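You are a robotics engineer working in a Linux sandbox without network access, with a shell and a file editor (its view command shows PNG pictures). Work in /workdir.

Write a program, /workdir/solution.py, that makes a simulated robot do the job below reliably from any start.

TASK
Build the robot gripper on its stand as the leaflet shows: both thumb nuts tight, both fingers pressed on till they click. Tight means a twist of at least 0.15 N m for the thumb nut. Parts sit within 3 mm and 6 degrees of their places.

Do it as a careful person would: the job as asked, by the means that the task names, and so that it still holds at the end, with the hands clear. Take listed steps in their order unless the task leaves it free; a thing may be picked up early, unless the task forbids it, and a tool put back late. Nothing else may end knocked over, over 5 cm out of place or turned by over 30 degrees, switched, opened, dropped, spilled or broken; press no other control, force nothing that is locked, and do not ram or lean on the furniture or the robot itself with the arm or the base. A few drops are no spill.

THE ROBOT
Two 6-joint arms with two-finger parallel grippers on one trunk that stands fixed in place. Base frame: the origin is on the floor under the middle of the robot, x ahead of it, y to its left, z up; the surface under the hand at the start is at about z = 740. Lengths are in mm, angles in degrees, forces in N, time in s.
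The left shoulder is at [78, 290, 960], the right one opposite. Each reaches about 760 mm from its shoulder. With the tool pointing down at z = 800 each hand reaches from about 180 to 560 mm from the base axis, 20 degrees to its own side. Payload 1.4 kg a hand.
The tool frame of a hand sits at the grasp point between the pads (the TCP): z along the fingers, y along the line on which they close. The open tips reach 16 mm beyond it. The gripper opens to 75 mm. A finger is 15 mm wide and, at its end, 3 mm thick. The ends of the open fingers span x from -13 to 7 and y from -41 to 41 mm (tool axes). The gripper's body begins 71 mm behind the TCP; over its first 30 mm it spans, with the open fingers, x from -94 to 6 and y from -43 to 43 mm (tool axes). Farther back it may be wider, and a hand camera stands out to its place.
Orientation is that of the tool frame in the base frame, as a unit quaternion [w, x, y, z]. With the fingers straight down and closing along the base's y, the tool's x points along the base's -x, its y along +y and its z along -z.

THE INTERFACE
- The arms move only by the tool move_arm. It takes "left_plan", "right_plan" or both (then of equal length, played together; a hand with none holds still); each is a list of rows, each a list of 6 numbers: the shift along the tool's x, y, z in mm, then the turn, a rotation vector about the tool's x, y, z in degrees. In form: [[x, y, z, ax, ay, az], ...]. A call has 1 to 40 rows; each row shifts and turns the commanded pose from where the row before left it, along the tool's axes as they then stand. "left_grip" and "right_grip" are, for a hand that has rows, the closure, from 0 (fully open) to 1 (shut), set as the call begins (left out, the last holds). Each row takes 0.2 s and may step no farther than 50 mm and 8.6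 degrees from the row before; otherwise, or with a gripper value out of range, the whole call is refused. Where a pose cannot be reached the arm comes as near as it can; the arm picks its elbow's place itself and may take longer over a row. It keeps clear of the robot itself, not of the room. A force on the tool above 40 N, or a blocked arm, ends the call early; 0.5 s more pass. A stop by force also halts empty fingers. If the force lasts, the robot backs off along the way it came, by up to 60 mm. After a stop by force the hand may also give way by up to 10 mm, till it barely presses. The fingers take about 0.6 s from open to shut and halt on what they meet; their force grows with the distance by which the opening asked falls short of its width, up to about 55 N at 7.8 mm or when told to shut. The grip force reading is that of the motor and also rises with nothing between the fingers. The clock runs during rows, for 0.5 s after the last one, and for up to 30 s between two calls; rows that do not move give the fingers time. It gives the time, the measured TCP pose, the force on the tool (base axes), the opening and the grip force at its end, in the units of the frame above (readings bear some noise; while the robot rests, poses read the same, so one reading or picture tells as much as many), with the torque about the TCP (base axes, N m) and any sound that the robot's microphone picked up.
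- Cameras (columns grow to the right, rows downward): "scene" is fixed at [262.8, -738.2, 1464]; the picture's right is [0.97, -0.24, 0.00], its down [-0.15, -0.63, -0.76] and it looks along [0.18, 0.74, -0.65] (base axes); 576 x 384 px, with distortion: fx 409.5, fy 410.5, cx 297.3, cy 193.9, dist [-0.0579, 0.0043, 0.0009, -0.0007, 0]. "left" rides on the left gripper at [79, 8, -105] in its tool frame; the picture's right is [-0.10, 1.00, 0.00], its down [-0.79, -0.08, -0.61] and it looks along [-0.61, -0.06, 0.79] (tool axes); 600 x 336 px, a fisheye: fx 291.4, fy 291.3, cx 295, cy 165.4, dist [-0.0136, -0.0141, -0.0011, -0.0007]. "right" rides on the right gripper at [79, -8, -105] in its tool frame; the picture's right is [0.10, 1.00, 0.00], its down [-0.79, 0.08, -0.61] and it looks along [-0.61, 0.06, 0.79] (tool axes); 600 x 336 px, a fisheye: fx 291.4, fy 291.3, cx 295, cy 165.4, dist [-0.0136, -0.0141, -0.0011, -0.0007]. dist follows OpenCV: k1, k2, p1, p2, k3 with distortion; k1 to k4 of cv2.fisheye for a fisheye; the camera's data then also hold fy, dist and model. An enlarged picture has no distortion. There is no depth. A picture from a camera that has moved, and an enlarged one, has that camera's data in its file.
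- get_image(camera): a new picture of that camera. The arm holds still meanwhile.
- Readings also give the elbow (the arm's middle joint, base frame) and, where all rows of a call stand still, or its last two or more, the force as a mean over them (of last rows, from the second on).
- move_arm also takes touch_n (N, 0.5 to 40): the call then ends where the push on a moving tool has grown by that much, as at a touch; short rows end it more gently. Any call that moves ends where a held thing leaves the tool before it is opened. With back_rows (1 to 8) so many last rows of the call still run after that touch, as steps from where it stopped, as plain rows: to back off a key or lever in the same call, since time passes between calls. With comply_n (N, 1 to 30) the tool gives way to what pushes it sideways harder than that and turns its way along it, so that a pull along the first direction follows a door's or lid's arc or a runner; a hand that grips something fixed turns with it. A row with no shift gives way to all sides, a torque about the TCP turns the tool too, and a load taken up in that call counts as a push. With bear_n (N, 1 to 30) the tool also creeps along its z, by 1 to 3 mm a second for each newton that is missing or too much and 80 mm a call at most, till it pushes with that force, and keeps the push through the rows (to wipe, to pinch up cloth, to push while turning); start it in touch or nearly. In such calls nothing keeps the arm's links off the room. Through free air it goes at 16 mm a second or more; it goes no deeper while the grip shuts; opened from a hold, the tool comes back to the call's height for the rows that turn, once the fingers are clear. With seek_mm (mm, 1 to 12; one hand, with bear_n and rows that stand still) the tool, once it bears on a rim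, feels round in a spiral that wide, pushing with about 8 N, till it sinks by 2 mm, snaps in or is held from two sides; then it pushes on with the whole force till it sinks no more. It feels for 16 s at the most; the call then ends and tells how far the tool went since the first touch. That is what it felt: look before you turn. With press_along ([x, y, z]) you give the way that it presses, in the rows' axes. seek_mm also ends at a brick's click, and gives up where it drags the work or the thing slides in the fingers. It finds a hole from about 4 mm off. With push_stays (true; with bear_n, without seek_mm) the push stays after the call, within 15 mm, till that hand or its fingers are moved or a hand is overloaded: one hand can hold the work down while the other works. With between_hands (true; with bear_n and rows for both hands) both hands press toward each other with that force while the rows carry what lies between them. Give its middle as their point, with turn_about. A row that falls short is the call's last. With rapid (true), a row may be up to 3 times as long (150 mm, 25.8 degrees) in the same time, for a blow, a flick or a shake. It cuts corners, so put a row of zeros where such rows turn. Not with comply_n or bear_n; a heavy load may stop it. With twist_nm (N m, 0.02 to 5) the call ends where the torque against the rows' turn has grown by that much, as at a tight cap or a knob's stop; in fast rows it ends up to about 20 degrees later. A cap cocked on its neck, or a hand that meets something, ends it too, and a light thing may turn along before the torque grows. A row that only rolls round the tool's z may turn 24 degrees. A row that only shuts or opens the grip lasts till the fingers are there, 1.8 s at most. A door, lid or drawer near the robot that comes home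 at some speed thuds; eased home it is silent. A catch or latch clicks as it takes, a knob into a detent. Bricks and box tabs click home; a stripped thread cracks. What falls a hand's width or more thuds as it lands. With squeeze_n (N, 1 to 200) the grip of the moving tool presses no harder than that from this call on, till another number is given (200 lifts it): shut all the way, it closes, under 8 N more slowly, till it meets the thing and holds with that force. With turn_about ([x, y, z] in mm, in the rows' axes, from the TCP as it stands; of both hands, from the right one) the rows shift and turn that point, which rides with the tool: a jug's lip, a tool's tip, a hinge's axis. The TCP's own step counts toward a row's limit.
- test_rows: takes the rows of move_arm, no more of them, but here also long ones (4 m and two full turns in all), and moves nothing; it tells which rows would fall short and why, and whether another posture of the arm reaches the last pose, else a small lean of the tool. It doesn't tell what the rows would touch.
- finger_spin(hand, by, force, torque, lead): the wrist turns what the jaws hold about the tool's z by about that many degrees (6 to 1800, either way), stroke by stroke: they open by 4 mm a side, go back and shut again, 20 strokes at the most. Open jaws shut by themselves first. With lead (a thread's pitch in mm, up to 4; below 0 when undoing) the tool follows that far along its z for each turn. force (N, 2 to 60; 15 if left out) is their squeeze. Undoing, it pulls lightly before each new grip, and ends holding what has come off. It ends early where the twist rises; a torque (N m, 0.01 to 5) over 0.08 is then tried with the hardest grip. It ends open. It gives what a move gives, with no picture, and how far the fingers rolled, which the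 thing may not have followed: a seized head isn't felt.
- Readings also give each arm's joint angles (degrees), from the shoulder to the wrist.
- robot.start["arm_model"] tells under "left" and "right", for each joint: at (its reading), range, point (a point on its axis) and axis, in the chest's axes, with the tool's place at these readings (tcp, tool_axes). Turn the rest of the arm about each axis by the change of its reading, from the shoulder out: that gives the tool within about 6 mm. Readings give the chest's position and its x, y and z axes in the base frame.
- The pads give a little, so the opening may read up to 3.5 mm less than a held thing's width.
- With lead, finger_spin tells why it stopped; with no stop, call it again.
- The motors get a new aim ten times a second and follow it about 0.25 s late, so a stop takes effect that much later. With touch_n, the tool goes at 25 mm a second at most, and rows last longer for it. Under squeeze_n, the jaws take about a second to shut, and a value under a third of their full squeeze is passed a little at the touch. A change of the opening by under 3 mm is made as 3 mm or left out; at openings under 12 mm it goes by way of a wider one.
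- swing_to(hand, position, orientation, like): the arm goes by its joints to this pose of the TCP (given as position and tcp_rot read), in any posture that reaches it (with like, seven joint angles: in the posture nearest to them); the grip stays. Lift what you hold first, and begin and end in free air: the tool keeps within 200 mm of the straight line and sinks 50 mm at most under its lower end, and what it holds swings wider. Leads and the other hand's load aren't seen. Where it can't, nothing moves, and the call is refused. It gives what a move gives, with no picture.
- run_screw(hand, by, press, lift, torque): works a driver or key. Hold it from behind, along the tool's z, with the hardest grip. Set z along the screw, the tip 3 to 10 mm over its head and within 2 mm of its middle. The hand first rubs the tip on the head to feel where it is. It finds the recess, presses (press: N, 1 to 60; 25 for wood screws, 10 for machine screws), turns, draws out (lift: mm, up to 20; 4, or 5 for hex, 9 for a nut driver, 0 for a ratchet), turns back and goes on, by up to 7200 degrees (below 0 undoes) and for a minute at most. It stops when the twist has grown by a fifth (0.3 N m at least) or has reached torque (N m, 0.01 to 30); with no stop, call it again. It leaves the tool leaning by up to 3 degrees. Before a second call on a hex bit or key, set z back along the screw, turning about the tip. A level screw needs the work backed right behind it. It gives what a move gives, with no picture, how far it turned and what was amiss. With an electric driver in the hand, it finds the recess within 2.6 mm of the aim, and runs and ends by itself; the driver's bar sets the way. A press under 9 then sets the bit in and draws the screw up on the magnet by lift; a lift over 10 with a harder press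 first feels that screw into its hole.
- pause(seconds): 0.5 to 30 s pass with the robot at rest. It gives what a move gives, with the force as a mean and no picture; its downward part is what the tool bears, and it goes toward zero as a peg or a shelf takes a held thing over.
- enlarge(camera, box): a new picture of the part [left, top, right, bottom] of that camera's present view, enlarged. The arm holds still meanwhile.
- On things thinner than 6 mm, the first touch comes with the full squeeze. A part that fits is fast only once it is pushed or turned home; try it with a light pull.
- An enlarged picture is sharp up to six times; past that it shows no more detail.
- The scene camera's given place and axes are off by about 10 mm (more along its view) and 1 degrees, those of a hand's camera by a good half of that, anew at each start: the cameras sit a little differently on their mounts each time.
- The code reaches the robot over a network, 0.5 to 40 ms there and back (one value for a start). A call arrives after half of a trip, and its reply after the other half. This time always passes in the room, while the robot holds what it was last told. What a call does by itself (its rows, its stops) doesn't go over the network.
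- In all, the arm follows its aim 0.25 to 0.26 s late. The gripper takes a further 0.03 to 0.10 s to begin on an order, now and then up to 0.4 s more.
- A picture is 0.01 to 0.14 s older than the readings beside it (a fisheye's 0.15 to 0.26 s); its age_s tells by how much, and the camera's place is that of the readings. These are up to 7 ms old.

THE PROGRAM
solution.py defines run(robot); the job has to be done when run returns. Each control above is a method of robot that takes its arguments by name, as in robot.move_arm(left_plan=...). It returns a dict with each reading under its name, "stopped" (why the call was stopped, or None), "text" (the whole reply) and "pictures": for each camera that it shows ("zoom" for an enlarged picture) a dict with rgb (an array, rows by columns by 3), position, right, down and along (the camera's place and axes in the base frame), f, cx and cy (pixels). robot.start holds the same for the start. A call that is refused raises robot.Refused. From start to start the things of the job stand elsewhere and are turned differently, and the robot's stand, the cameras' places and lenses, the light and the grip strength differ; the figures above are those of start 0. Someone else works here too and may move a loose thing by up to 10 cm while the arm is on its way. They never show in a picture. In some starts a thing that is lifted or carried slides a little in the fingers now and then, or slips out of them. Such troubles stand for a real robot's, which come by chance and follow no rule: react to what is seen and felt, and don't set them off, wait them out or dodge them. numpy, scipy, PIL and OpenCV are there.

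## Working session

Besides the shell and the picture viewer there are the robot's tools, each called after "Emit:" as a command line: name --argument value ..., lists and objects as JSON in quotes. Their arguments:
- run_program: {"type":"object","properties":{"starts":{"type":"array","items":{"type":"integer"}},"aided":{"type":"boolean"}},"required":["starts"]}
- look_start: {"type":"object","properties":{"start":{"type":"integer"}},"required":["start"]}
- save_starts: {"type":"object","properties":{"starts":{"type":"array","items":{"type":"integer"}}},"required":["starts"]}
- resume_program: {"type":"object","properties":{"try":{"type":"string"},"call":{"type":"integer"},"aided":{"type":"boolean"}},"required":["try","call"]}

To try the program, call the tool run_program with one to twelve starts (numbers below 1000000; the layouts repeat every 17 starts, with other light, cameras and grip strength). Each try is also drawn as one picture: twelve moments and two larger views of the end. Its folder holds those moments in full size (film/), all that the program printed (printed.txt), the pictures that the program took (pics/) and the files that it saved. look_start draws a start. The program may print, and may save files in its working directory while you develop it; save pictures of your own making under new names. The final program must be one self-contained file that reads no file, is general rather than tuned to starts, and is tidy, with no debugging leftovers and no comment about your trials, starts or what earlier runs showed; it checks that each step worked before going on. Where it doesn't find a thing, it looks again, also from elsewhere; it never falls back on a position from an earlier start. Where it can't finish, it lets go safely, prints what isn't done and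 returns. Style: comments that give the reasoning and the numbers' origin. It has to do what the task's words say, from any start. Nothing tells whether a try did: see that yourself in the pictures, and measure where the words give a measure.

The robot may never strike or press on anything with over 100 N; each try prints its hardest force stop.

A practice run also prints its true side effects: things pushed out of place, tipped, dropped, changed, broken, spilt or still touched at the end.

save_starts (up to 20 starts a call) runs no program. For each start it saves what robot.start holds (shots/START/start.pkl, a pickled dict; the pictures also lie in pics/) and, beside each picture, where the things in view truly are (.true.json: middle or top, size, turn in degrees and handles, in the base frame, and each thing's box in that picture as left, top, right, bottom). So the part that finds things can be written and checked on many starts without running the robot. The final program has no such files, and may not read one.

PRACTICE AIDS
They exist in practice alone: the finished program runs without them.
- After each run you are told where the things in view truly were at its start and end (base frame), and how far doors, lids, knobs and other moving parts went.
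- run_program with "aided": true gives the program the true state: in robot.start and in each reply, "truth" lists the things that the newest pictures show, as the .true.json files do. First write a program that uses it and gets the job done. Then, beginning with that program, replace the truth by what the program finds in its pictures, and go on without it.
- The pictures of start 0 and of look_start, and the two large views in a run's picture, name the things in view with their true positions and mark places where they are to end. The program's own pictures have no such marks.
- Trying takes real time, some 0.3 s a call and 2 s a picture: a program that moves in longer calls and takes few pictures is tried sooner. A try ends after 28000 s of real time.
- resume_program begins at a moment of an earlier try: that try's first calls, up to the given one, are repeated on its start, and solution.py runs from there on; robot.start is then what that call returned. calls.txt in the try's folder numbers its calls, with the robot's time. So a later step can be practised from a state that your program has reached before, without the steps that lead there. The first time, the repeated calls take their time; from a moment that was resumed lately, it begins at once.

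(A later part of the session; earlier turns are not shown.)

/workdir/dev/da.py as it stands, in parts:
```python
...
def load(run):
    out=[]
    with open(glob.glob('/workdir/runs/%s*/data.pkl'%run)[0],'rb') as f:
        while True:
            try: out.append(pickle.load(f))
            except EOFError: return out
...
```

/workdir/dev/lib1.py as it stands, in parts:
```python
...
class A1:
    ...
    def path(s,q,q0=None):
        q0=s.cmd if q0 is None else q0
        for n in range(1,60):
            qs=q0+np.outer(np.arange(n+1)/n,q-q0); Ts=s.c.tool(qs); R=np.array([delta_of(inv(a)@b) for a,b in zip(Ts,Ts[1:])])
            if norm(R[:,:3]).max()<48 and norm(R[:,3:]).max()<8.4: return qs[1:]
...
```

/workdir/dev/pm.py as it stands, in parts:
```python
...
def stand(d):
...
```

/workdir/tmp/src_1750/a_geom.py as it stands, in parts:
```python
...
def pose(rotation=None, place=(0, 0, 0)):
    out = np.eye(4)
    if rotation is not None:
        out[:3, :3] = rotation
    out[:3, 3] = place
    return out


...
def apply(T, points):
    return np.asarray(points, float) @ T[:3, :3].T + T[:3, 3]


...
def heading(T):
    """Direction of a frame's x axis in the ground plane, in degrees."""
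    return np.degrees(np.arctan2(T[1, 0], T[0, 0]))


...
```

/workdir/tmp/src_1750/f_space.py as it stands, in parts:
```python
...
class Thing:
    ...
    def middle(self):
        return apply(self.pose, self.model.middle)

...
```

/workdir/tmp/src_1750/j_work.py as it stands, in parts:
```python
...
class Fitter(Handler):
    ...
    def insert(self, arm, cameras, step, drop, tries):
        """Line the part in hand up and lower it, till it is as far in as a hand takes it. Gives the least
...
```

```bash
cd /workdir; ls runs/054_start181 | head -30; ls runs/054_start181/film; cat dev/ck.py; cat dev/devrun.py
```

```text
calls.txt
ck_0.pkl
ck_1.pkl
ck_2.pkl
ck_3.pkl
ck_4.pkl
ck_5.pkl
ck_6.pkl
ck_7.pkl
ck_8.pkl
ck_9.pkl
ck_fail.pkl
ck_found.pkl
data.pkl
film
film.png
k
log.txt
pics
printed.txt
solution.py
00_0s.png
01_54s.png
02_84s.png
03_129s.png
04_168s.png
05_238s.png
06_296s.png
07_405s.png
08_500s.png
09_686s.png
10_803s.png
11_898s.png
"""pickling that keeps the identity of module-level kinds and models"""
import pickle, sys
def table():
    import d_shapes as D
    t={}
    for n,v in vars(D).items():
        if isinstance(v,D.Kind) and n.isupper(): t[n]=v; t.setdefault(n+'.model',v.model)
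        elif isinstance(v,D.Model) and n.isupper(): t[n]=v
    G=sys.modules.get('i_grasp')
    for k,st in enumerate(G.STEPS if G else ()): t['step%d'%k]=st
    return t
def dump(obj,fn,robot=None):
    import d_shapes as D
    ids={id(v):k for k,v in reversed(list(table().items()))}
    class P(pickle.Pickler):
        def persistent_id(self,o):
            if robot is not None and o is robot: return 'robot'
            return ids.get(id(o))
    with open(fn,'wb') as f: P(f).dump(obj)
def load(fn,robot=None):
    t=table(); t['robot']=robot
    class U(pickle.Unpickler):
        def persistent_load(self,k): return t[k]
    with open(fn,'rb') as f: return U(f).load()
from wrap import *
from l_main import *
import json
def snap(c):
    c.table=c.stand.pose[2,3]-FEET
    for t in c.things[1:]:
        rests=[shift(0,0,18)] if t.kind is COVER else [shift(0,0,5.7)] if t.kind in (BOARD,MAST) else t.kind.rests if t.kind else [np.eye(4)]
        r=max(rests,key=lambda r:r[2,:3]@t.pose[2,:3]); W=pose(rot_z(heading(t.pose@inv(r))))@r
        t.pose=shift(*(t.middle()-apply(W,t.model.middle))[:2],c.table)@W
def setup(robot):
    cfg=json.load(open('/workdir/dev/cfg.json'))
    r=Counted(robot)
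    if cfg.get('resume'):
        S.n,c=ck.load(cfg['resume'],r)
        c.__class__=Builder
        for k,v in dict(placed={},shunned=[],last_seen=None,fresh_grip=False,doubted=False,fallen=set(),front=-230.).items(): c.__dict__.setdefault(k,v)
        c.__dict__.setdefault('done',list(c.placed))
        for t in c.things: t.likely=max(t.likely,SURE)
        if 'found' in cfg['resume']: snap(c)
        for a in c.arms: a.__dict__.setdefault('snapped',False); a.__dict__.setdefault('fixed',False); a.__dict__.setdefault('span',0); a.__dict__.setdefault('kick',np.tile([0.12,0,0,-0.1,-0.05,0],(2,1)))
    else:
        c=Builder(r)
        for a in c.arms: a.find_aim()
        c.find_all(); checkpoint(c,'found')
    return c,cfg
def run(robot):
    c=None
    try:
        c,cfg=setup(robot)
        if cfg.get('exp'):
            import exps; return getattr(exps,cfg['exp'])(c,cfg)
        if not c.placed: c.set_aside(); checkpoint(c,'0')
        for k,step in enumerate(STEPS[:cfg['until']]):
            if step not in c.done:
                c.bring(step.kind,step)
                if step.thread: c.fasten(step)
                c.done.append(step)
                checkpoint(c,str(k+1))
        if cfg['until']>=17: c.final_check(); c.withdraw()
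    except Exception:
        LOG(traceback.format_exc())
        if c: checkpoint(c,'fail')
    print('done',len(c.done) if c else None)
```

```bash
cd /workdir; cat > tmp/w181.py <<'E'
import sys; sys.path.insert(0,'/workdir/dev')
from wrap import *
from l_main import *
import io,devlog
for name in ('found','0','9'):
    n,c=ck.load('runs/054_start181/ck_%s.pkl'%name)
    print(name,'stand',c.stand.pose[:3,3].round(1),heading(c.stand.pose), 'table', c.table)
    for t in c.things: print('   ',t,apply(inv(c.stand.pose),t.middle()).round(),round(heading(t.pose)),t.built)
E
python tmp/w181.py; cat src/d_shapes.py
```

```text
found stand [466.2 -45.1 741.5] -90.01562874509715 table 739.4675277140844
    fix@[454, -45, 799]/1.00 [  0. -12.  58.] -90 False
    thumb nut@[360, -68, 748]/0.71 [  23. -106.    7.] 0 False
    capacitor@[333, -197, 754]/0.75 [ 152. -133.   13.] 0 False
    rack@[293, 202, 756]/0.67 [-247. -173.   15.] -114 False
    shell@[453, 409, 762]/0.65 [-454.  -13.   21.] 120 False
    driver board@[443, 152, 763]/0.62 [-197.  -24.   22.] -55 False
    mast@[472, 110, 775]/0.83 [-155.    6.   34.] -55 False
    fix@[457, 131, 748]/0.88 [-176.   -9.    7.] -55 False
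    finger@[530, -178, 747]/0.68 [133.  64.   5.] 167 False
    thumb nut@[517, -32, 748]/0.78 [-14.  51.   7.] 0 False
    finger pad@[540, -109, 752]/0.72 [64. 74. 11.] 16 False
    motor@[597, -3, 768]/0.65 [-42. 131.  27.] 0 False
    camera@[309, -78, 752]/0.94 [  33. -157.   11.] 64 False
    finger pad@[257, -249, 752]/0.90 [ 203. -210.   11.] 40 False
    cover@[416, -335, 760]/0.69 [290. -51.  19.] 104 False
    fix@[416, -335, 748]/0.69 [290. -51.   7.] 104 False
    finger@[373, -378, 747]/0.87 [333. -93.   5.] 45 False
    pinion@[550, 35, 749]/0.64 [-80.  84.   8.] 8 False
    deck@[325, 384, 748]/0.82 [-429. -142.    6.] 93 False
    rack@[241, 356, 756]/0.83 [-401. -226.   15.] -135 False
0 stand [466.2 -45.1 741.5] -90.01562874509715 table 739.4675277140844
    fix@[454, -45, 799]/1.00 [  0. -12.  58.] -90 False
    thumb nut@[360, -68, 748]/0.71 [  23. -106.    7.] 0 False
    capacitor@[333, -197, 754]/0.75 [ 152. -133.   13.] 0 False
    rack@[293, 202, 756]/0.67 [-247. -173.   15.] -114 False
    shell@[453, 409, 762]/0.65 [-454.  -13.   21.] 120 False
    driver board@[443, 152, 763]/0.62 [-197.  -24.   22.] -55 False
    mast@[472, 110, 775]/0.83 [-155.    6.   34.] -55 False
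    fix@[457, 131, 748]/0.88 [-176.   -9.    7.] -55 False
    finger@[530, -178, 747]/0.68 [133.  64.   5.] 167 False
    finger pad@[540, -109, 752]/0.72 [64. 74. 11.] 16 False
    motor@[597, -3, 768]/0.65 [-42. 131.  27.] 0 False
    camera@[309, -78, 752]/0.94 [  33. -157.   11.] 64 False
    finger pad@[257, -249, 752]/0.90 [ 203. -210.   11.] 40 False
    cover@[416, -335, 760]/0.69 [290. -51.  19.] 104 False
    fix@[416, -335, 748]/0.69 [290. -51.   7.] 104 False
    finger@[373, -378, 747]/0.87 [333. -93.   5.] 45 False
    pinion@[550, 35, 749]/0.64 [-80.  84.   8.] 8 False
    deck@[325, 384, 748]/0.82 [-429. -142.    6.] 93 False
    rack@[241, 356, 756]/0.83 [-401. -226.   15.] -135 False
    thumb nut@[521, -27, 748]/0.79 [-18.  55.   7.] 0 False
9 stand [466.2 -45.1 741.5] -90.01562874509715 table 739.4675277140844
    fix@[454, -45, 799]/1.00 [  0. -12.  58.] -90 False
    thumb nut@[360, -68, 748]/0.71 [  23. -106.    7.] 0 False
    capacitor@[466, -77, 794]/0.75 [31. -0. 52.] -93 True
    rack@[448, -28, 844]/0.67 [-17. -18. 103.] -90 True
    shell@[466, -45, 798]/0.65 [ 0. -0. 57.] -90 True
    driver board@[466, -13, 797]/0.62 [-32.  -0.  56.] -90 True
    mast@[472, 110, 775]/0.83 [-155.    6.   34.] -55 False
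    fix@[457, 131, 748]/0.88 [-176.   -9.    7.] -55 False
    finger@[530, -178, 747]/0.68 [133.  64.   5.] 167 False
    finger pad@[540, -109, 752]/0.72 [64. 74. 11.] 16 False
    motor@[466, -45, 808]/0.65 [ 0.  0. 67.] -90 True
    camera@[309, -78, 752]/0.94 [  33. -157.   11.] 64 False
    finger pad@[257, -249, 752]/0.90 [ 203. -210.   11.] 40 False
    cover@[466, -45, 841]/0.69 [ 0. -0. 99.] -90 True
    fix@[416, -335, 748]/0.69 [290. -51.   7.] 104 False
    finger@[373, -378, 747]/0.87 [333. -93.   5.] 45 False
    pinion@[466, -44, 837]/0.64 [-1. -0. 96.] -1 True
    deck@[466, -45, 830]/0.82 [-0. -1. 88.] -90 True
    rack@[483, -60, 844]/0.83 [ 15.  16. 103.] 90 True
    thumb nut@[521, -27, 748]/0.79 [-18.  55.   7.] 0 False
from c_chain import *
from functools import lru_cache


# ----------------------------------------------------------------------------------------------
# The kit. All sizes are in mm and were measured by fitting these shapes to enlarged pictures.
# A part's frame has its origin in the middle of its underside, as it sits in the finished gripper.
# The stand's frame: x to the robot's right, y away from the robot, z up.
# ----------------------------------------------------------------------------------------------

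STUDS = (-61.0, 61.0)
FEET = 2.0  # the stand's plate, and with it its frame, lies this high over the table

STAND = Model(
    [block(74.8, 44.8, (0, 5.8), "navy"), Rod(0, 0, 25.5, 5.8, 27, "steel"),
     block(71.9, 27.9, (27, 33.9), "steel"), block(68.4, 24.45, (33.9, 36.1), "steel"),
     block(68.4, 24.45, (36.1, 37.6), "steel", taper=1.6),
     Rod(0, 0, 19, 37.6, 47.6, "steel"), Rod(32, 0, 10.85, 37.6, 45.4, "black"),
     block((-36.17, -27.83), 20.4, (37.6, 48.3), "black"),
     block(11.55, (-69.55, -46.45), (30.2, 44.2), "steel"), block(11.55, (-69.55, -25), (26.45, 30.2), "steel")]
    + [Rod(x, y, 4.7, 5.8, 9.1, "steel") for x in (-64, 64) for y in (-35, 35)]
    + [rod for x in STUDS for rod in (Rod(x, 0, 2.91, 37.6, 102.7, "steel"), Rod(x, 0, 2.91, 102.7, 113.9, "bright"),
                                      Rod(x, 0, 2.91, 113.9, 115.3, "bright", top=1.95))],
    [Rod(0, 0, 15.5, 37.6, 47.6), Rod(32, 0, 8.5, 37.6, 45.4), block((-33.55, -30.45), 17.6, (37.6, 48.3)),
     block(7.8, (-65.8, -50.2), (30.2, 44.2))])

# The wooden holder of board and mast, with the board's slot at its origin; the cover's wooden rest.
HOLDER = Model([block((-20.4, 70.5), 26.2, (0, 5), "wood"), block(6.8, 24.3, (5, 17.6), "wood"),
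                block((37.9, 64.1), 13.1, (5, 17.6), "wood")])
REST = Model([block(55, 25, (0, 4), "wood", drawn=False)]
             + [block(x, 25, (4, 18), "wood", drawn=False) for x in ((-55, -45), (45, 55))])

# The leaflet: an A3 card that leans back by 30 degrees over a foot. Its origin is at its lower edge.
EASEL = Hull([(x, y, z) for x in (-210, 210) for y, z in ((0, 0), (0, 3), (148, 260), (185, 0))])


class Kind:
    """A kind of part.

    period: it looks and fits the same after this turn about its z axis (0: it is round).
    grips: (axis on which the jaws close, width, point between their tips, how poor a hold it is).
    rests: the ways it can lie on the table, as rotations.
    key: the tint by which it stands out in a picture; "grey" ones do so only by their edges.
    """

    def __init__(self, name, count, key, model, period, grips, rests, pattern=None):
        self.name, self.count, self.key, self.model, self.period, self.grips = name, count, key, model, period, grips
        self.mass = 0.02
        self.members = [(self, model, np.eye(4))]  # what is found when this shape is
        self.pattern = pattern or period or 360.0  # the turn after which its picture repeats
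        self.turns = np.array([pose(rot_z(a)) for a in np.arange(0, 360, period or 15.0)])
        self.rests = [pose(R, (0, 0, -(model.skin() @ R.T)[:, 2].min())) for R in rests]


X, Y, Z = np.eye(3)
UP, OVER = np.eye(3), rot_x(180)

MOTOR = Kind("motor", 1, "black", Model(
    [Rod(0, 0, 15, 0, 30.6, "steel"), Rod(0, 0, 15, 30.6, 42.3, "black"), Rod(0, 0, 3, 42.3, 56.8, "steel"),
     Rod(0, 0, 3, 56.8, 58, "steel", top=2)]),
    0, [(Y, 30, (0, 0, 31), 0), (Y, 30, (0, 0, 23), 1)], [UP, rot_y(90)])

CAPACITOR = Kind("capacitor", 1, "blue", Model([Rod(0, 0, 8, 0, 29.6, "blue"), Rod(0, 0, 6.5, 29, 29.7, "bright")]),
                 0, [(Y, 16, (0, 0, 21), 0), (Y, 16, (0, 0, 25), 2)], [UP, rot_y(90), OVER])

BOARD = Kind("driver board", 1, "green", Model([block(1.05, 17, (0, 36), "green"), block(3.95, 9, (15.6, 30.4), "black")]),
             180, [(X, 8, (0, 0, 25), 0), (X, 8, (0, 0, 30), 1), (Y, 34, (0, 0, 27), 1)], [rot_y(90), rot_y(90) @ rot_y(10)])

SHELL = Kind("shell", 1, "grey", Model([block(72, 28, (0, 46), "cream")], [block(69, 25, (-1, 47))]),
             180, [(Y, 56, (0, 0, 34), 0), (Y, 56, (-20, 0, 36), 2), (Y, 56, (20, 0, 36), 2), (Z, 46, (0, 16, 23), 3),
                   (X, 3, (70.5, 0, 36), 4), (X, 3, (-70.5, 0, 36), 4)],
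             [UP, rot_x(90)])

DECK = Kind("deck", 1, "grey", Model(
    [block(72, 28, (0, 6), "slate"), block(72, (24.7, 28), (6, 16.6), "slate"), block(72, (-28, -24.7), (6, 16.6), "slate"),
     block((24, 72), 10.9, (6, 16.6), "slate"), block((-72, -24), 10.9, (6, 16.6), "slate")],
    [Rod(x, 0, 3.55, 0, 16.6) for x in STUDS] + [Rod(0, 0, 4.9, 0, 6)]),
    180, [(Y, 56, (0, 0, 11.5), 0), (Z, 16.6, (0, 22, 8.3), 3), (Z, 16.6, (0, -22, 8.3), 3)],
    [UP, OVER, rot_x(90)])

PINION = Kind("pinion", 1, "brass", Model(
    [Rod(0, 0, 11.1, 0, 9, "brass"), Rod(0, 0, 7, 9, 20, "brass")]
    + [Hull(apply(pose(rot_z(a)), [(r, s * w, z) for r, w in ((10.8, 1.27), (13.75, 0.6)) for s in (-1, 1) for z in (0, 9)]),
            "brass") for a in range(0, 360, 18)], [Rod(0, 0, 3.33, 0, 20)]),
    0, [(Y, 14, (0, 0, 19.5), 0), (Y, 14, (0, 0, 21.5), 2)], [UP, OVER, rot_y(90), rot_y(110)], pattern=18.0)

RACK = Kind("rack", 2, "grey", Model(
    [block(41, (-6.25, 3.8), (0, 10), "steel"), block((-13.5, 2.5), (-4.5, 3.3), (10, 22), "steel"),
     block((-11.4, 0.4), (-4.5, 3.3), (22, 32.8), "steel"), block((-11.4, 0.4), (-4.5, 3.3), (32.8, 34), "steel", taper=1.2)]
    + [Hull([(x + s * w, y, z) for y, w in ((3.5, 1.5), (6.4, 0.5)) for s in (-1, 1) for z in (0, 10)], "steel")
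       for x in -35 + 3.92 * np.arange(20)]),
    360, [(Y, 8, (-5.5, -0.6, 21), 0), (X, 16, (-5.5, -0.6, 20.5), 0.5), (Y, 8, (-5.5, -0.6, 28), 1), (Z, 10, (12, -1, 5), 3)],
    [UP, rot_x(90), rot_x(-95)])

COVER = Kind("cover", 1, "grey", Model(
    [block(72, 28, (0, 5.8), "steel")],
    [Rod(x, 0, 3.6, 0, 5.8) for x in STUDS] + [Rod(0, 0, 8.4, 0, 5.8), block((1, 51), (13.2, 23.6), (0, 5.8)),
                                               block((-51, -1), (-23.6, -13.2), (0, 5.8))]),
    180, [(Y, 56, (0, 0, 4), 0), (Y, 56, (0, 0, 7), 0.7), (Z, 5.8, (-14, 20, 2.9), 3), (Z, 5.8, (14, -20, 2.9), 3)],
    [UP, OVER])

NUT = Kind("thumb nut", 2, "brass", Model([Rod(0, 0, 7, 0, 7, "brass"), Rod(0, 0, 10.9, 7, 18, "brass")], [Rod(0, 0, 3.28, 0, 18)]),
           0, [(Y, 22, (0, 0, 12), 0)], [UP, OVER, rot_y(90), rot_y(60)])

FINGER = Kind("finger", 2, "orange", Model(
    [block(8.93, 17.85, (0, 17.3), "orange"), block(4.46, (0.47, 16.45), (17.3, 64.5), "orange"),
     block(4.46, (0.47, 16.45), (64.5, 66), "orange", taper=1.45)],
    [block(6.3, (-14.5, -5.8), (0, 13))]),
    360, [(Y, 16, (0, 8.5, 34), 0), (Y, 16, (0, 8.5, 50), 1), (Y, 36, (0, 0, 11), 1), (X, 9, (0, 8.5, 50), 1),
          (X, 9, (0, 8.5, 32), 1), (X, 18, (0, 0, 11), 0), (Z, 66, (0, 8.5, 33), 3), (Y, 16, (0, 8.5, 60), 3)],
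    [rot_y(95.3), rot_y(-95.3), UP, rot_x(-91.7), rot_x(111)])

SLEEVE = np.vstack([block(7.8, 11.35, (0, 22.8)).corners, block(8.4, 9.9, (2.5, 21)).corners])  # with its ribs
PAD = Kind("finger pad", 2, "black", Model(
    [Hull(SLEEVE, "black", smooth=True), pebble(7.95, 11.35, (22.6, 25.7), 1.1, "black")], [block(5.1, 8.6, (0, 22.8))]),
    180, [(X, 16, (0, 0, 16), 0), (Y, 23, (0, 0, 16), 0.5), (X, 16, (0, 0, 13), 1), (Y, 23, (0, 0, 13), 1.5)],
    [UP, OVER, rot_y(90), rot_x(90)])

MAST = Kind("mast", 1, "grey", Model([block(7, 7, (0, 58.5), "steel"), block(7, 7, (58.5, 60), "steel", taper=1.5)]),
            90, [(Y, 14, (0, 0, 48), 0), (Y, 14, (0, 0, 54), 1), (Y, 14, (0, 0, 36), 1)], [UP, rot_y(90)])

CAMERA = Kind("camera", 1, "black", Model(
    [block(21, 11.9, (0, 8.9), "black"), block(20.75, 11.5, (8.9, 23.6), "black")]
    + [Rod(x, 0, 6.05, 23.6, 25.6, "bright") for x in (-12, 12)],
    [block(7.6, 7.6, (0, 8.9))] + [Rod(x, 0, 4.35, 25.4, 25.6) for x in (-12, 12)]),
    180, [(Y, 24, (0, 0, 14), 0), (X, 42, (0, 0, 14), 0), (Y, 24, (0, 0, 11.5), 1), (X, 42, (0, 0, 11.5), 1)],
    [UP, OVER, rot_x(90), rot_y(90)])

# Masses in kg, from the arm's sag under the heavier parts; the others weigh too little to matter.
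MOTOR.mass, SHELL.mass, DECK.mass, COVER.mass = 0.12, 0.06, 0.18, 0.11

KINDS = [MOTOR, CAPACITOR, BOARD, SHELL, DECK, PINION, RACK, COVER, NUT, FINGER, PAD, MAST, CAMERA]

# Board, mast and cover are laid out on wooden fixtures, and are looked for together with these.
HELD_UP = [(BOARD, BOARD.model, shift(0, 0, 5.7)), (MAST, MAST.model, shift(51, 0, 5.7))]
FULL_HOLDER = Kind("holder", 0, "wood", Model(HOLDER.pieces + [
    Hull(apply(T, piece.corners), piece.tint) for _, model, T in HELD_UP for piece in model.pieces]), 360, [], [UP])
FULL_HOLDER.members = HELD_UP + [(None, HOLDER, np.eye(4))]
FULL_REST = Kind("rest", 0, "grey", COVER.model, 180, [], [])
FULL_REST.rests, FULL_REST.members = [shift(0, 0, 18)], [(COVER, COVER.model, np.eye(4)), (None, REST, shift(0, 0, -18))]

HOLDER_SET, REST_SET = {HOLDER, BOARD.model, MAST.model}, {REST, COVER.model}

# How the kit is laid out: the fingers lie on a side and all else stands upright.
LAID_OUT = [(kind, kind.rests[:2 if kind is FINGER else 1]) for kind in KINDS + [FULL_HOLDER, FULL_REST]
            if kind not in (BOARD, MAST, COVER)]
ANY_WAY = ([(kind, kind.rests) for kind in KINDS + [FULL_HOLDER, FULL_REST]]
           + [(BOARD, [shift(0, 0, 5.7)]), (MAST, [shift(0, 0, 5.7)]), (COVER, FULL_REST.rests)])


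# ----------------------------------------------------------------------------------------------
# The robot's hand, in the tool frame, measured in the same way from the other hand's camera.
# ----------------------------------------------------------------------------------------------

OPEN = 75.0
PINCH = np.array([0.5, 0.0, 9.0])  # the middle of the jaws' last 14 mm, where they hold a small part

# Sections through a jaw: z, the x of its slanted back edge, its inner face at front and back, its
# outer face. The last three count from the tips' inner faces.
JAW_SECTIONS = [(16, -5.45, 0, -0.3, 2.8), (-10.7, -30, 1.88, 0.94, 7.5), (-47, -60.9, 4.43, 2.69, 22.8),
                (-53, -94, 4.8, 2.5, 23), (-60, -94, 4.8, 2.5, 23)]


def jaw_pieces(width, sides=(-1, 1)):
    rings = [[(6.5, front, z), (back, rear, z), (6.5, outer, z), (back, outer, z)]
             for z, back, front, rear, outer in JAW_SECTIONS]
    return [Hull([(x, s * (width / 2 + y), z) for x, y, z in a + b], "jaw", drawn=k < 2)
            for s in sides for k, (a, b) in enumerate(zip(rings, rings[1:]))]


ONE_JAW = Model(jaw_pieces(0, sides=(1,)))
PALM = Model([block((-88, 2), 45, (-76, -54), drawn=False), block((-90, -15), 29, (-200, -76), drawn=False)])
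CAMERA_BOOM = Model([block((70, 104), 25, (-131, -96)), block((-15, 70), 12, (-118, -102))])


@lru_cache(maxsize=64)
def hand_model(width):
    """The hand as a picture shows it, at an opening in mm."""
    return Model(jaw_pieces(width) + PALM.pieces)
```

View /workdir/runs/054_start181/film.png

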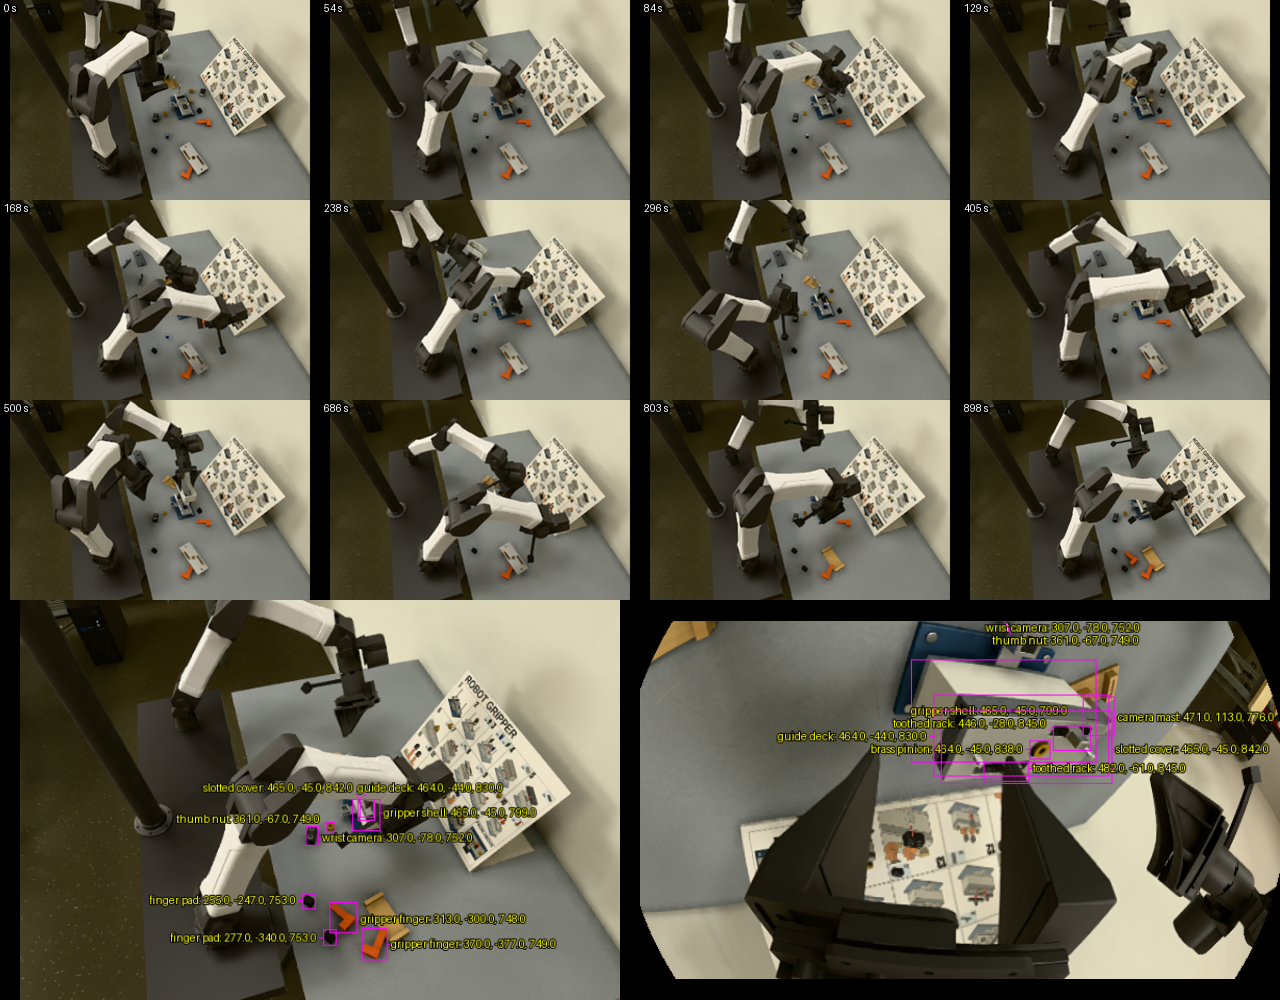

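```bash
cd /workdir; ls shots | tr '\n' ' '; python - <<'E'
import json,glob
for s in sorted(glob.glob('shots/*'),key=lambda s:int(s.split('/')[1])):
    n=int(s.split('/')[1])
    if n%17!=11: continue
    for f in glob.glob(s+'/**/*scene*.true.json',recursive=True):
        d=json.load(open(f))
        d=d if isinstance(d,list) else d.get('things',d)
        print(n,[(t.get('name'),t.get('middle')) for t in d if 'nut' in str(t.get('name'))])
E
grep -n "thumb nut" runs/054_start181/log.txt | head -12 | cut -c1-200; ls -d runs/*start11 runs/*start113 runs/*start130 2>/dev/null; cat src/k_screw.py; cat src/f_space.py
```

```text
0 1 10 11 12 13 14 15 16 2 3 4 5 6 7 8 9 11 [('thumb nut', None), ('thumb nut', None)]
6:  34   62.2   blob brass [361. -69.] [[thumb nut 0.71]]
10:  34   62.2   blob brass [527. -38.] [[thumb nut 0.36]]
68:  46   90.5   blob brass [548.  44.] [[pinion 0.21] [thumb nut 0.29]]
75:  48   94.6 review [thumb nut@[516, -29, 748]/0.31]
77:  48   94.6   blob brass [548.  39.] [[pinion 0.32] [thumb nut 0.32]]
78:  48   94.6   blob brass [518. -33.] [[thumb nut 0.69]]
92:  50   98.4   blob brass [550.  39.] [[pinion 0.39] [thumb nut 0.36]]
158:  65  129.4   blob brass [548.  41.] [[pinion 0.41] [thumb nut 0.27]]
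175:  69  135.6 HALT no grip fits the thumb nut as it seems to lie
178:  71  142.4   blob brass [522. -26.] [[thumb nut 0.79]]
179:  71  142.4   blob brass [370. -62.] [[thumb nut 0.39]]
1001: 679  758.7 HALT no grip fits the thumb nut as it seems to lie
runs/014_start11
runs/044_start113
runs/051_start130
from j_work import *


# ----------------------------------------------------------------------------------------------
# Running a thumb nut down. Most studs lie beyond the reach of an upright hand, so the hand leans
# and swings round the stud, stroke by stroke.
# ----------------------------------------------------------------------------------------------

NUT_OPENING = 35.0  # leaves 6 mm on each side of the head for the swing back
SWING_STEP = 6.0  # degrees
PITCH = 1.0  # mm a turn
TWIST = 0.3  # N m: the task asks for 0.15, and the joints' friction blurs the reading by about 0.1


class Screwer(Fitter):
    def best_swing(self, thing, seat):
        """The arm, and the tool's poses in the nut's frame, of the longest clockwise swing that is free."""
        tried, best = [], (0.0, None, None)
        for arm, slant in product(self.arms, range(-45, 46, 5)):
            R = rot_y(180 + slant)
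            holds = poses(spin(2, -np.arange(0, 720, SWING_STEP)), (0, 0, 0)) @ pose(R, 14 * Z - R @ PINCH)
            margins = [arm.margin(arm.chain.joints(shift(0, 0, up) @ seat @ holds)) for up in (-6, 0, 25)]
            tried.append((arm, holds, np.min(margins, 0) > 5, 1 - abs(slant) / 150))
        for arm, holds, usable, worth in sorted(tried, key=lambda t: -t[3] * len(longest_run(t[2]))):
            run = longest_run(usable)
            if len(run) * worth <= best[0]:
                break
            tools = shift(0, 0, -6) @ seat @ holds[run]
            run = run[longest_run([self.hand_gap(T, NUT_OPENING, [thing]) > 2.5
                                   and self.link_gap(arm, arm.chain.joints(T)) > 8 for T in tools])]
            best = max(best, (len(run) * worth, arm, holds[run]), key=lambda b: b[0])
        if best[0] < 8:
            raise Stuck("no hand can turn the thumb nut")
        LOG('swing', best[1].side, SWING_STEP * (len(best[2]) - 1), 180 - lean(best[2][0]))  # dev
        return best[1:]

    def stroke(self, arm, tools, hard):
        """Grip at the first of some tool poses, swing through them, and let go. The end of a hard stroke
        is slow, as the robot feels a twist only then; tells whether that twist came to TWIST."""
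        path, tight = arm.chain.joints(tools), False
        quick = path[-8 if hard else -1::-3][::-1]
        arm.follow(np.vstack([np.tile(path[0], (4, 1)), quick]), 0, free=False, rapid=True, squeeze_n=200 if hard else 22)
        if hard and arm.relax():
            arm.follow(path[-7:], rest=0, free=False, twist_nm=TWIST)
            tight = "torque" in (arm.reply["stopped"] or "")
        LOG('  stroke', hard, tight, arm.width, arm.moment[2], arm.read[5])  # dev
        arm.relax(opening=NUT_OPENING)
        if arm.lost_aim:
            arm.find_aim()
        return tight

    def tighten(self, step):
        """Run a nut down with a light grip, watching its height. Then turn it with the hardest grip until
        the robot has twice felt the twist. The jaws slip at about 0.5 N m, which does the thread no harm."""
        thing, seat = self.placed[step], step.seat(self)
        thing.pose = seat @ shift(0, 0, self.offset(thing, step)[1][2])
        arm, holds = self.best_swing(thing, seat)
        cameras = [arm] + self.post_watcher(arm, seat @ holds[::3], thing, thing.pose)
        self.travel(arm, arm.chain.joints(shift(0, 0, 25) @ seat @ holds[0]), NUT_OPENING, rest=0)
        descent = PITCH * SWING_STEP * (len(holds) - 1) / 360
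        felt, expected = 0, np.inf
        for _ in range(9):
            arm.find_aim()
            self.observe(cameras, thing, step, 0.4)
            height = self.offset(thing, step)[1][2] + step.thread
            LOG(' nut at', height, expected)  # dev
            hard = height < 1.0 or height > expected + 0.6 or felt > 0
            for _ in range(int(max(2.2 if hard else min(height - 0.2, 2.2), 1.01 * descent) / descent)):
                thing.pose = seat @ shift(0, 0, max(height, 0) - step.thread)
                self.swing_back(arm, thing.pose @ holds)
                felt = felt + 1 if self.stroke(arm, thing.pose @ holds, hard) else 0
                expected = height = height - descent * (felt == 0)
                if felt >= 2 and height < 2:
                    thing.pose = seat @ shift(0, 0, -step.thread)
                    return self.retreat(arm)
        self.retreat(arm)
        raise Stuck("a thumb nut won't get tight")

    def swing_back(self, arm, tools):
        """Bring the open hand to the first of the poses of a swing, by way of those in between."""
        now = norm((tools[:, :3, :3] - arm.tool()[:3, :3]).reshape(-1, 9)).argmin()
        if now > 3:
            arm.follow(arm.chain.joints(tools[:now - 2:3][::-1]), free=False, rapid=True)
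        else:
            arm.glide(tools[0], 9)


def longest_run(flags):
    """The indices of the longest stretch of true flags."""
    edges = np.flatnonzero(np.diff(np.r_[0, flags, 0])).reshape(-1, 2)
    return np.arange(*max(edges, key=lambda e: e[1] - e[0], default=(0, 0)))
from e_arm import *
from itertools import islice, product


# ----------------------------------------------------------------------------------------------
# The room round the arms: what stands where, how much air a pose leaves, and ways through it.
# ----------------------------------------------------------------------------------------------

FAR = 40.0  # gaps are not told apart beyond this
CELL = 10.0  # surface points are first tried in bunches of this size
BUNCH = 0.87 * CELL  # how far a point may lie from its bunch's middle
LIFTS = [(4, 0), (8, 0), (14, 0), (10, 10), (22, 0), (16, 16), (30, 10), (20, 30)]  # degrees: up, and back
SIDESTEPS = np.array([length * rot_z(a) @ rot_y(slant) @ Z for length in (35, 90) for slant in (0, 25, 55, 85)
                      for a in range(0, 360, 45 if slant else 360)])


class Thing:
    """Something that stands on the table or in the gripper being built. kind is None for a fixture."""

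    def __init__(self, kind, where, model=None, likely=1.0):
        self.kind, self.pose, self.model = kind, where, model or kind.model
        self.likely = likely  # how well the pictures bear it out, from 0 to 1
        self.built = False

    def middle(self):
        return apply(self.pose, self.model.middle)

    def __repr__(self): return '%s@%s/%.2f' % (self.kind.name if self.kind else 'fix', self.middle().round().astype(int).tolist(), self.likely)  # dev


class Bulk:
    """Convex pieces packed into one array, for a quick lower bound of the distance to them."""

    def __init__(self, pieces):
        planes = [(p if isinstance(p, Hull) else Hull(p.corners)).planes for p in pieces]
        most = max(len(p) for p in planes)
        self.planes = np.array([np.resize(p, (most, 4)) for p in planes], np.float32)

    def depth(self, points):
        return (self.planes[..., :3] @ points.T.astype(np.float32) + self.planes[..., 3:]).max(1).min(0)


JAW_BULK, BODY_BULK = Bulk(ONE_JAW.pieces), Bulk(PALM.pieces + CAMERA_BOOM.pieces)


@lru_cache(maxsize=None)
def bulk_of(model):
    return Bulk(model.pieces)


@lru_cache(maxsize=None)
def bunches(model):
    """The middles of the cells that a model's skin passes through, and each skin point's cell."""
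    cells, index = np.unique(np.floor(model.skin() / CELL), axis=0, return_inverse=True)
    return (cells + 0.5) * CELL, index.ravel()


def hand_depth(points, width):
    folded = np.c_[points[:, 0], np.abs(points[:, 1]) - width / 2, points[:, 2]]
    return np.minimum(JAW_BULK.depth(folded), BODY_BULK.depth(points))


def hand_corners(width):
    jaw = ONE_JAW.corners + [0, width / 2, 0]
    return np.vstack([jaw, jaw * [1, -1, 1], PALM.corners, CAMERA_BOOM.corners])


def least_depth(depth, model, T):
    """The least of depth(points) over the skin of a model that stands at T."""
    middles, index = bunches(model)
    rough = depth(apply(T, middles))
    near = rough < min(rough.min() + 2 * BUNCH, FAR + BUNCH)
    return float(depth(apply(T, model.skin()[near[index]])).min()) if near.any() else FAR


HAND_BALLS = np.array([(-44, 0, -115, 45), (-44, 0, -65, 80), (-15, 35, -20, 35), (-15, -35, -20, 35),
                       (0, 0, 0, 45), (35, 0, -110, 25), (86, 0, -113, 28)], float)
BALL_RADII = np.r_[55, 55, 50, 50, 50, 50, 42, 42, 42, HAND_BALLS[:, 3]]


def arm_balls(arm, q):
    """The middles of balls that cover an arm: nine for its links, then those of the hand."""
    (shoulder, elbow, hinge, wrist), turns = arm.chain.links(q)
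    middles = [(shoulder + elbow) / 2] + [elbow + s * (hinge - elbow) for s in (0, 0.25, 0.5, 0.75, 1)]
    middles += [wrist + s * turns[1][..., 0] for s in (0, 55, -55)]
    middles += [wrist + turns[3] @ (arm.chain.hand + ball[:3]) for ball in HAND_BALLS]
    return np.stack(middles, -2)


class Room:
    def __init__(self, robot):
        self.robot = robot
        self.arms = left, right = [Arm(robot, "left"), Arm(robot, "right")]
        left.twin, right.twin = right, left
        self.table = 740.0
        self.things = []
        self.walls = [block((-200, 125), 420, (0, 1000))]  # the robot's trunk and shoulder beam
        self.random = np.random.default_rng(1)

    def holder(self, thing):
        return next((arm for arm in self.arms if arm.held and arm.held[0] is thing), None)

    def standing(self, skip=()):
        held = [arm.held[0] for arm in self.arms if arm.held]
        return [t for t in self.things if t not in skip and t not in held]

    def hand_gap(self, T, width, skip=(), floor=True):
        """Air between a hand and the table, the walls and the things."""
        corners = apply(T, hand_corners(width))
        gap = min([FAR] + [wall.depth(corners).min() for wall in self.walls])
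        if floor:
            gap = min(gap, corners[:, 2].min() - self.table)
        back = inv(T)
        things = self.standing(skip)
        if things:
            reach = hand_depth(apply(back, [t.middle() for t in things]), width)
            for thing, distance in zip(things, reach):
                if distance - thing.model.radius < gap:
                    gap = min(gap, least_depth(lambda p: hand_depth(p, width), thing.model, back @ thing.pose))
        return gap

    def part_gap(self, model, T, skip=(), floor=True):
        """Air between a part at T and everything else."""
        corners = apply(T, model.corners)
        gap = min([FAR] + [wall.depth(corners).min() for wall in self.walls])
        if floor:
            gap = min(gap, corners[:, 2].min() - self.table)
        for thing in self.standing(skip):
            if norm(thing.middle() - apply(T, model.middle)) - thing.model.radius - model.radius < gap:
                gap = min(gap, least_depth(bulk_of(model).depth, thing.model, inv(T) @ thing.pose))
        return gap

    def hidden(self, eye, marks, skip=()):
        """Which of some points lie behind a thing, seen from an eye."""
        lost, middle = np.zeros(len(marks), bool), marks.mean(0)
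        for thing in self.standing(skip):
            if norm(thing.middle() - (eye + middle) / 2) < thing.model.radius + norm(eye - middle) / 2:
                lost |= thing.model.hit(apply(inv(thing.pose), eye), (marks - eye) @ thing.pose[:3, :3])[0] < 0.99
        return lost

    def link_gap(self, arm, q):
        """Air round the forearm and the wrist."""
        balls, radii = arm_balls(arm, q)[3:9], BALL_RADII[3:9]
        gap = min([FAR, (balls[:, 2] - radii).min() - self.table] + [(w.depth(balls) - radii).min() for w in self.walls[1:]])
        for thing in self.standing():
            if (norm(balls - thing.middle()) - radii).min() - thing.model.radius < gap:
                gap = min(gap, (bulk_of(thing.model).depth(apply(inv(thing.pose), balls)) - radii).min())
        return gap

    def arms_gap(self, arm, q, other_q=None):
        """Air between the two arms and their loads, for one or many joint angles q of the first."""
        covers = []
        for one, angles in ((arm, q), (arm.twin, arm.twin.joints() if other_q is None else other_q)):
            balls, radii = arm_balls(one, angles), BALL_RADII
            if one.held:
                thing, grip = one.held
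                load = (one.chain.tool(angles) @ np.r_[apply(grip, thing.model.middle), 1])[..., None, :3]
                balls, radii = np.concatenate([balls, load], -2), np.r_[radii, thing.model.radius]
            covers.append((balls, radii))
        (a, ra), (b, rb) = covers
        return (norm(a[..., None, :] - b) - ra[:, None] - rb).min((-2, -1))

    def gap(self, arm, q, alone=False):
        """Air round an arm, as it is now opened and laden, at joint angles q."""
        T = arm.chain.tool(q)
        gap = min(self.hand_gap(T, arm.width if arm.held else max(arm.width, arm.opening)), self.link_gap(arm, q))
        if arm.held:
            gap = min(gap, self.part_gap(arm.held[0].model, T @ arm.held[1]))
        return gap if alone else min(gap, self.arms_gap(arm, q) - 10)

    def route(self, arm, goal, tight=False):
        """Corners of a free way in joint space, or None. It keeps air all round; near an end that has
        less, the air only has to grow with the distance from that end. tight: make do with less air."""
        start, (air, growth) = arm.joints(), (10.0, 0.07) if tight else (22.0, 0.2)
        ends = [(arm.chain.tool(q)[:3, 3], self.gap(arm, q)) for q in (start, goal)]
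        least_margin = min(3.0, arm.margin(start), arm.margin(goal)) - 0.5

        def free(a, b):
            path = np.linspace(a, b, int(np.abs((b - a) * [10, 10, 8, 5, 4, 2.5]).sum() / 16) + 2)
            if arm.margin(path).min() < least_margin:
                return False
            for q in path[np.argsort(np.arange(len(path)) % 4, kind="stable")]:
                place = arm.chain.tool(q)[:3, 3]
                if self.gap(arm, q) < min([air] + [gap - 1.0 + growth * norm(place - end) for end, gap in ends]):
                    return False
            return True

        def raised(q, by, back):
            """Lifted from the shoulder, which is always in reach, and drawn in by the elbow."""
            q = q + [0, -by - back, 1.3 * back, -0.3 * back, 0, 0]
            return np.clip(q, arm.chain.limits[:, 0] + 6, arm.chain.limits[:, 1] - 6)

        def ways_out(q, sidestep):
            """(cost, corners) of free ways up from an end, if need be after a straight step into more air."""
            firsts = [[q]]
            if sidestep:
                steps = arm.chain.joints(poses(np.eye(3), SIDESTEPS) @ arm.chain.tool(q))
                steps = sorted(steps[arm.margin(steps) > least_margin], key=lambda p: -self.gap(arm, p))
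                firsts += [[q, p] for p in islice((p for p in steps if free(q, p)), 2)]
            ways = [(6 * len(first), first) for first in firsts]
            ways += [(cost + by + back / 2, way + [raised(way[-1], by, back)]) for cost, way in ways for by, back in LIFTS]
            return [(cost, way) for cost, way in ways if len(way) == 1 or free(*way[-2:])]

        if free(start, goal):
            return [goal]
        for sidestep in (False, True):
            pairs = product(ways_out(start, sidestep), ways_out(goal, sidestep))
            for (_, out), (_, into) in sorted(pairs, key=lambda pair: pair[0][0] + pair[1][0])[1:200]:
                if free(out[-1], into[-1]):
                    return out[1:] + into[::-1]
        return None

    def travel(self, arm, goal, opening=None, rest=1):
        """Bring an arm to joint angles by a free way; the other arm makes room where it has to."""
        if not arm.margin(goal) > 0:
            raise Halt("out of the %s arm's reach" % arm.side)
        if arm.lost_aim and self.gap(arm, arm.joints()) > 20:
            arm.find_aim()
        corners = self.route(arm, goal) if self.arms_gap(arm, goal) > 25 else None
        if corners is None and not arm.twin.held and self.park(arm.twin):
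            corners = self.route(arm, goal)
        corners = corners or self.route(arm, goal, tight=True)
        if corners is None:
            raise Halt("no free way for the %s arm" % arm.side)
        if not arm.follow(arm.paced(corners), opening, rest):
            raise Halt("the %s arm met something on its way" % arm.side)

    def park(self, arm):
        """Draw an arm back to its own side, high over the table."""
        goal = np.array([-12.0, 0.0, 85.0, 75.0, 90.0, 0.0])
        corners = self.route(arm, goal) or self.route(arm, goal, tight=True)
        return corners is not None and arm.follow(arm.paced(corners), rest=0)
```

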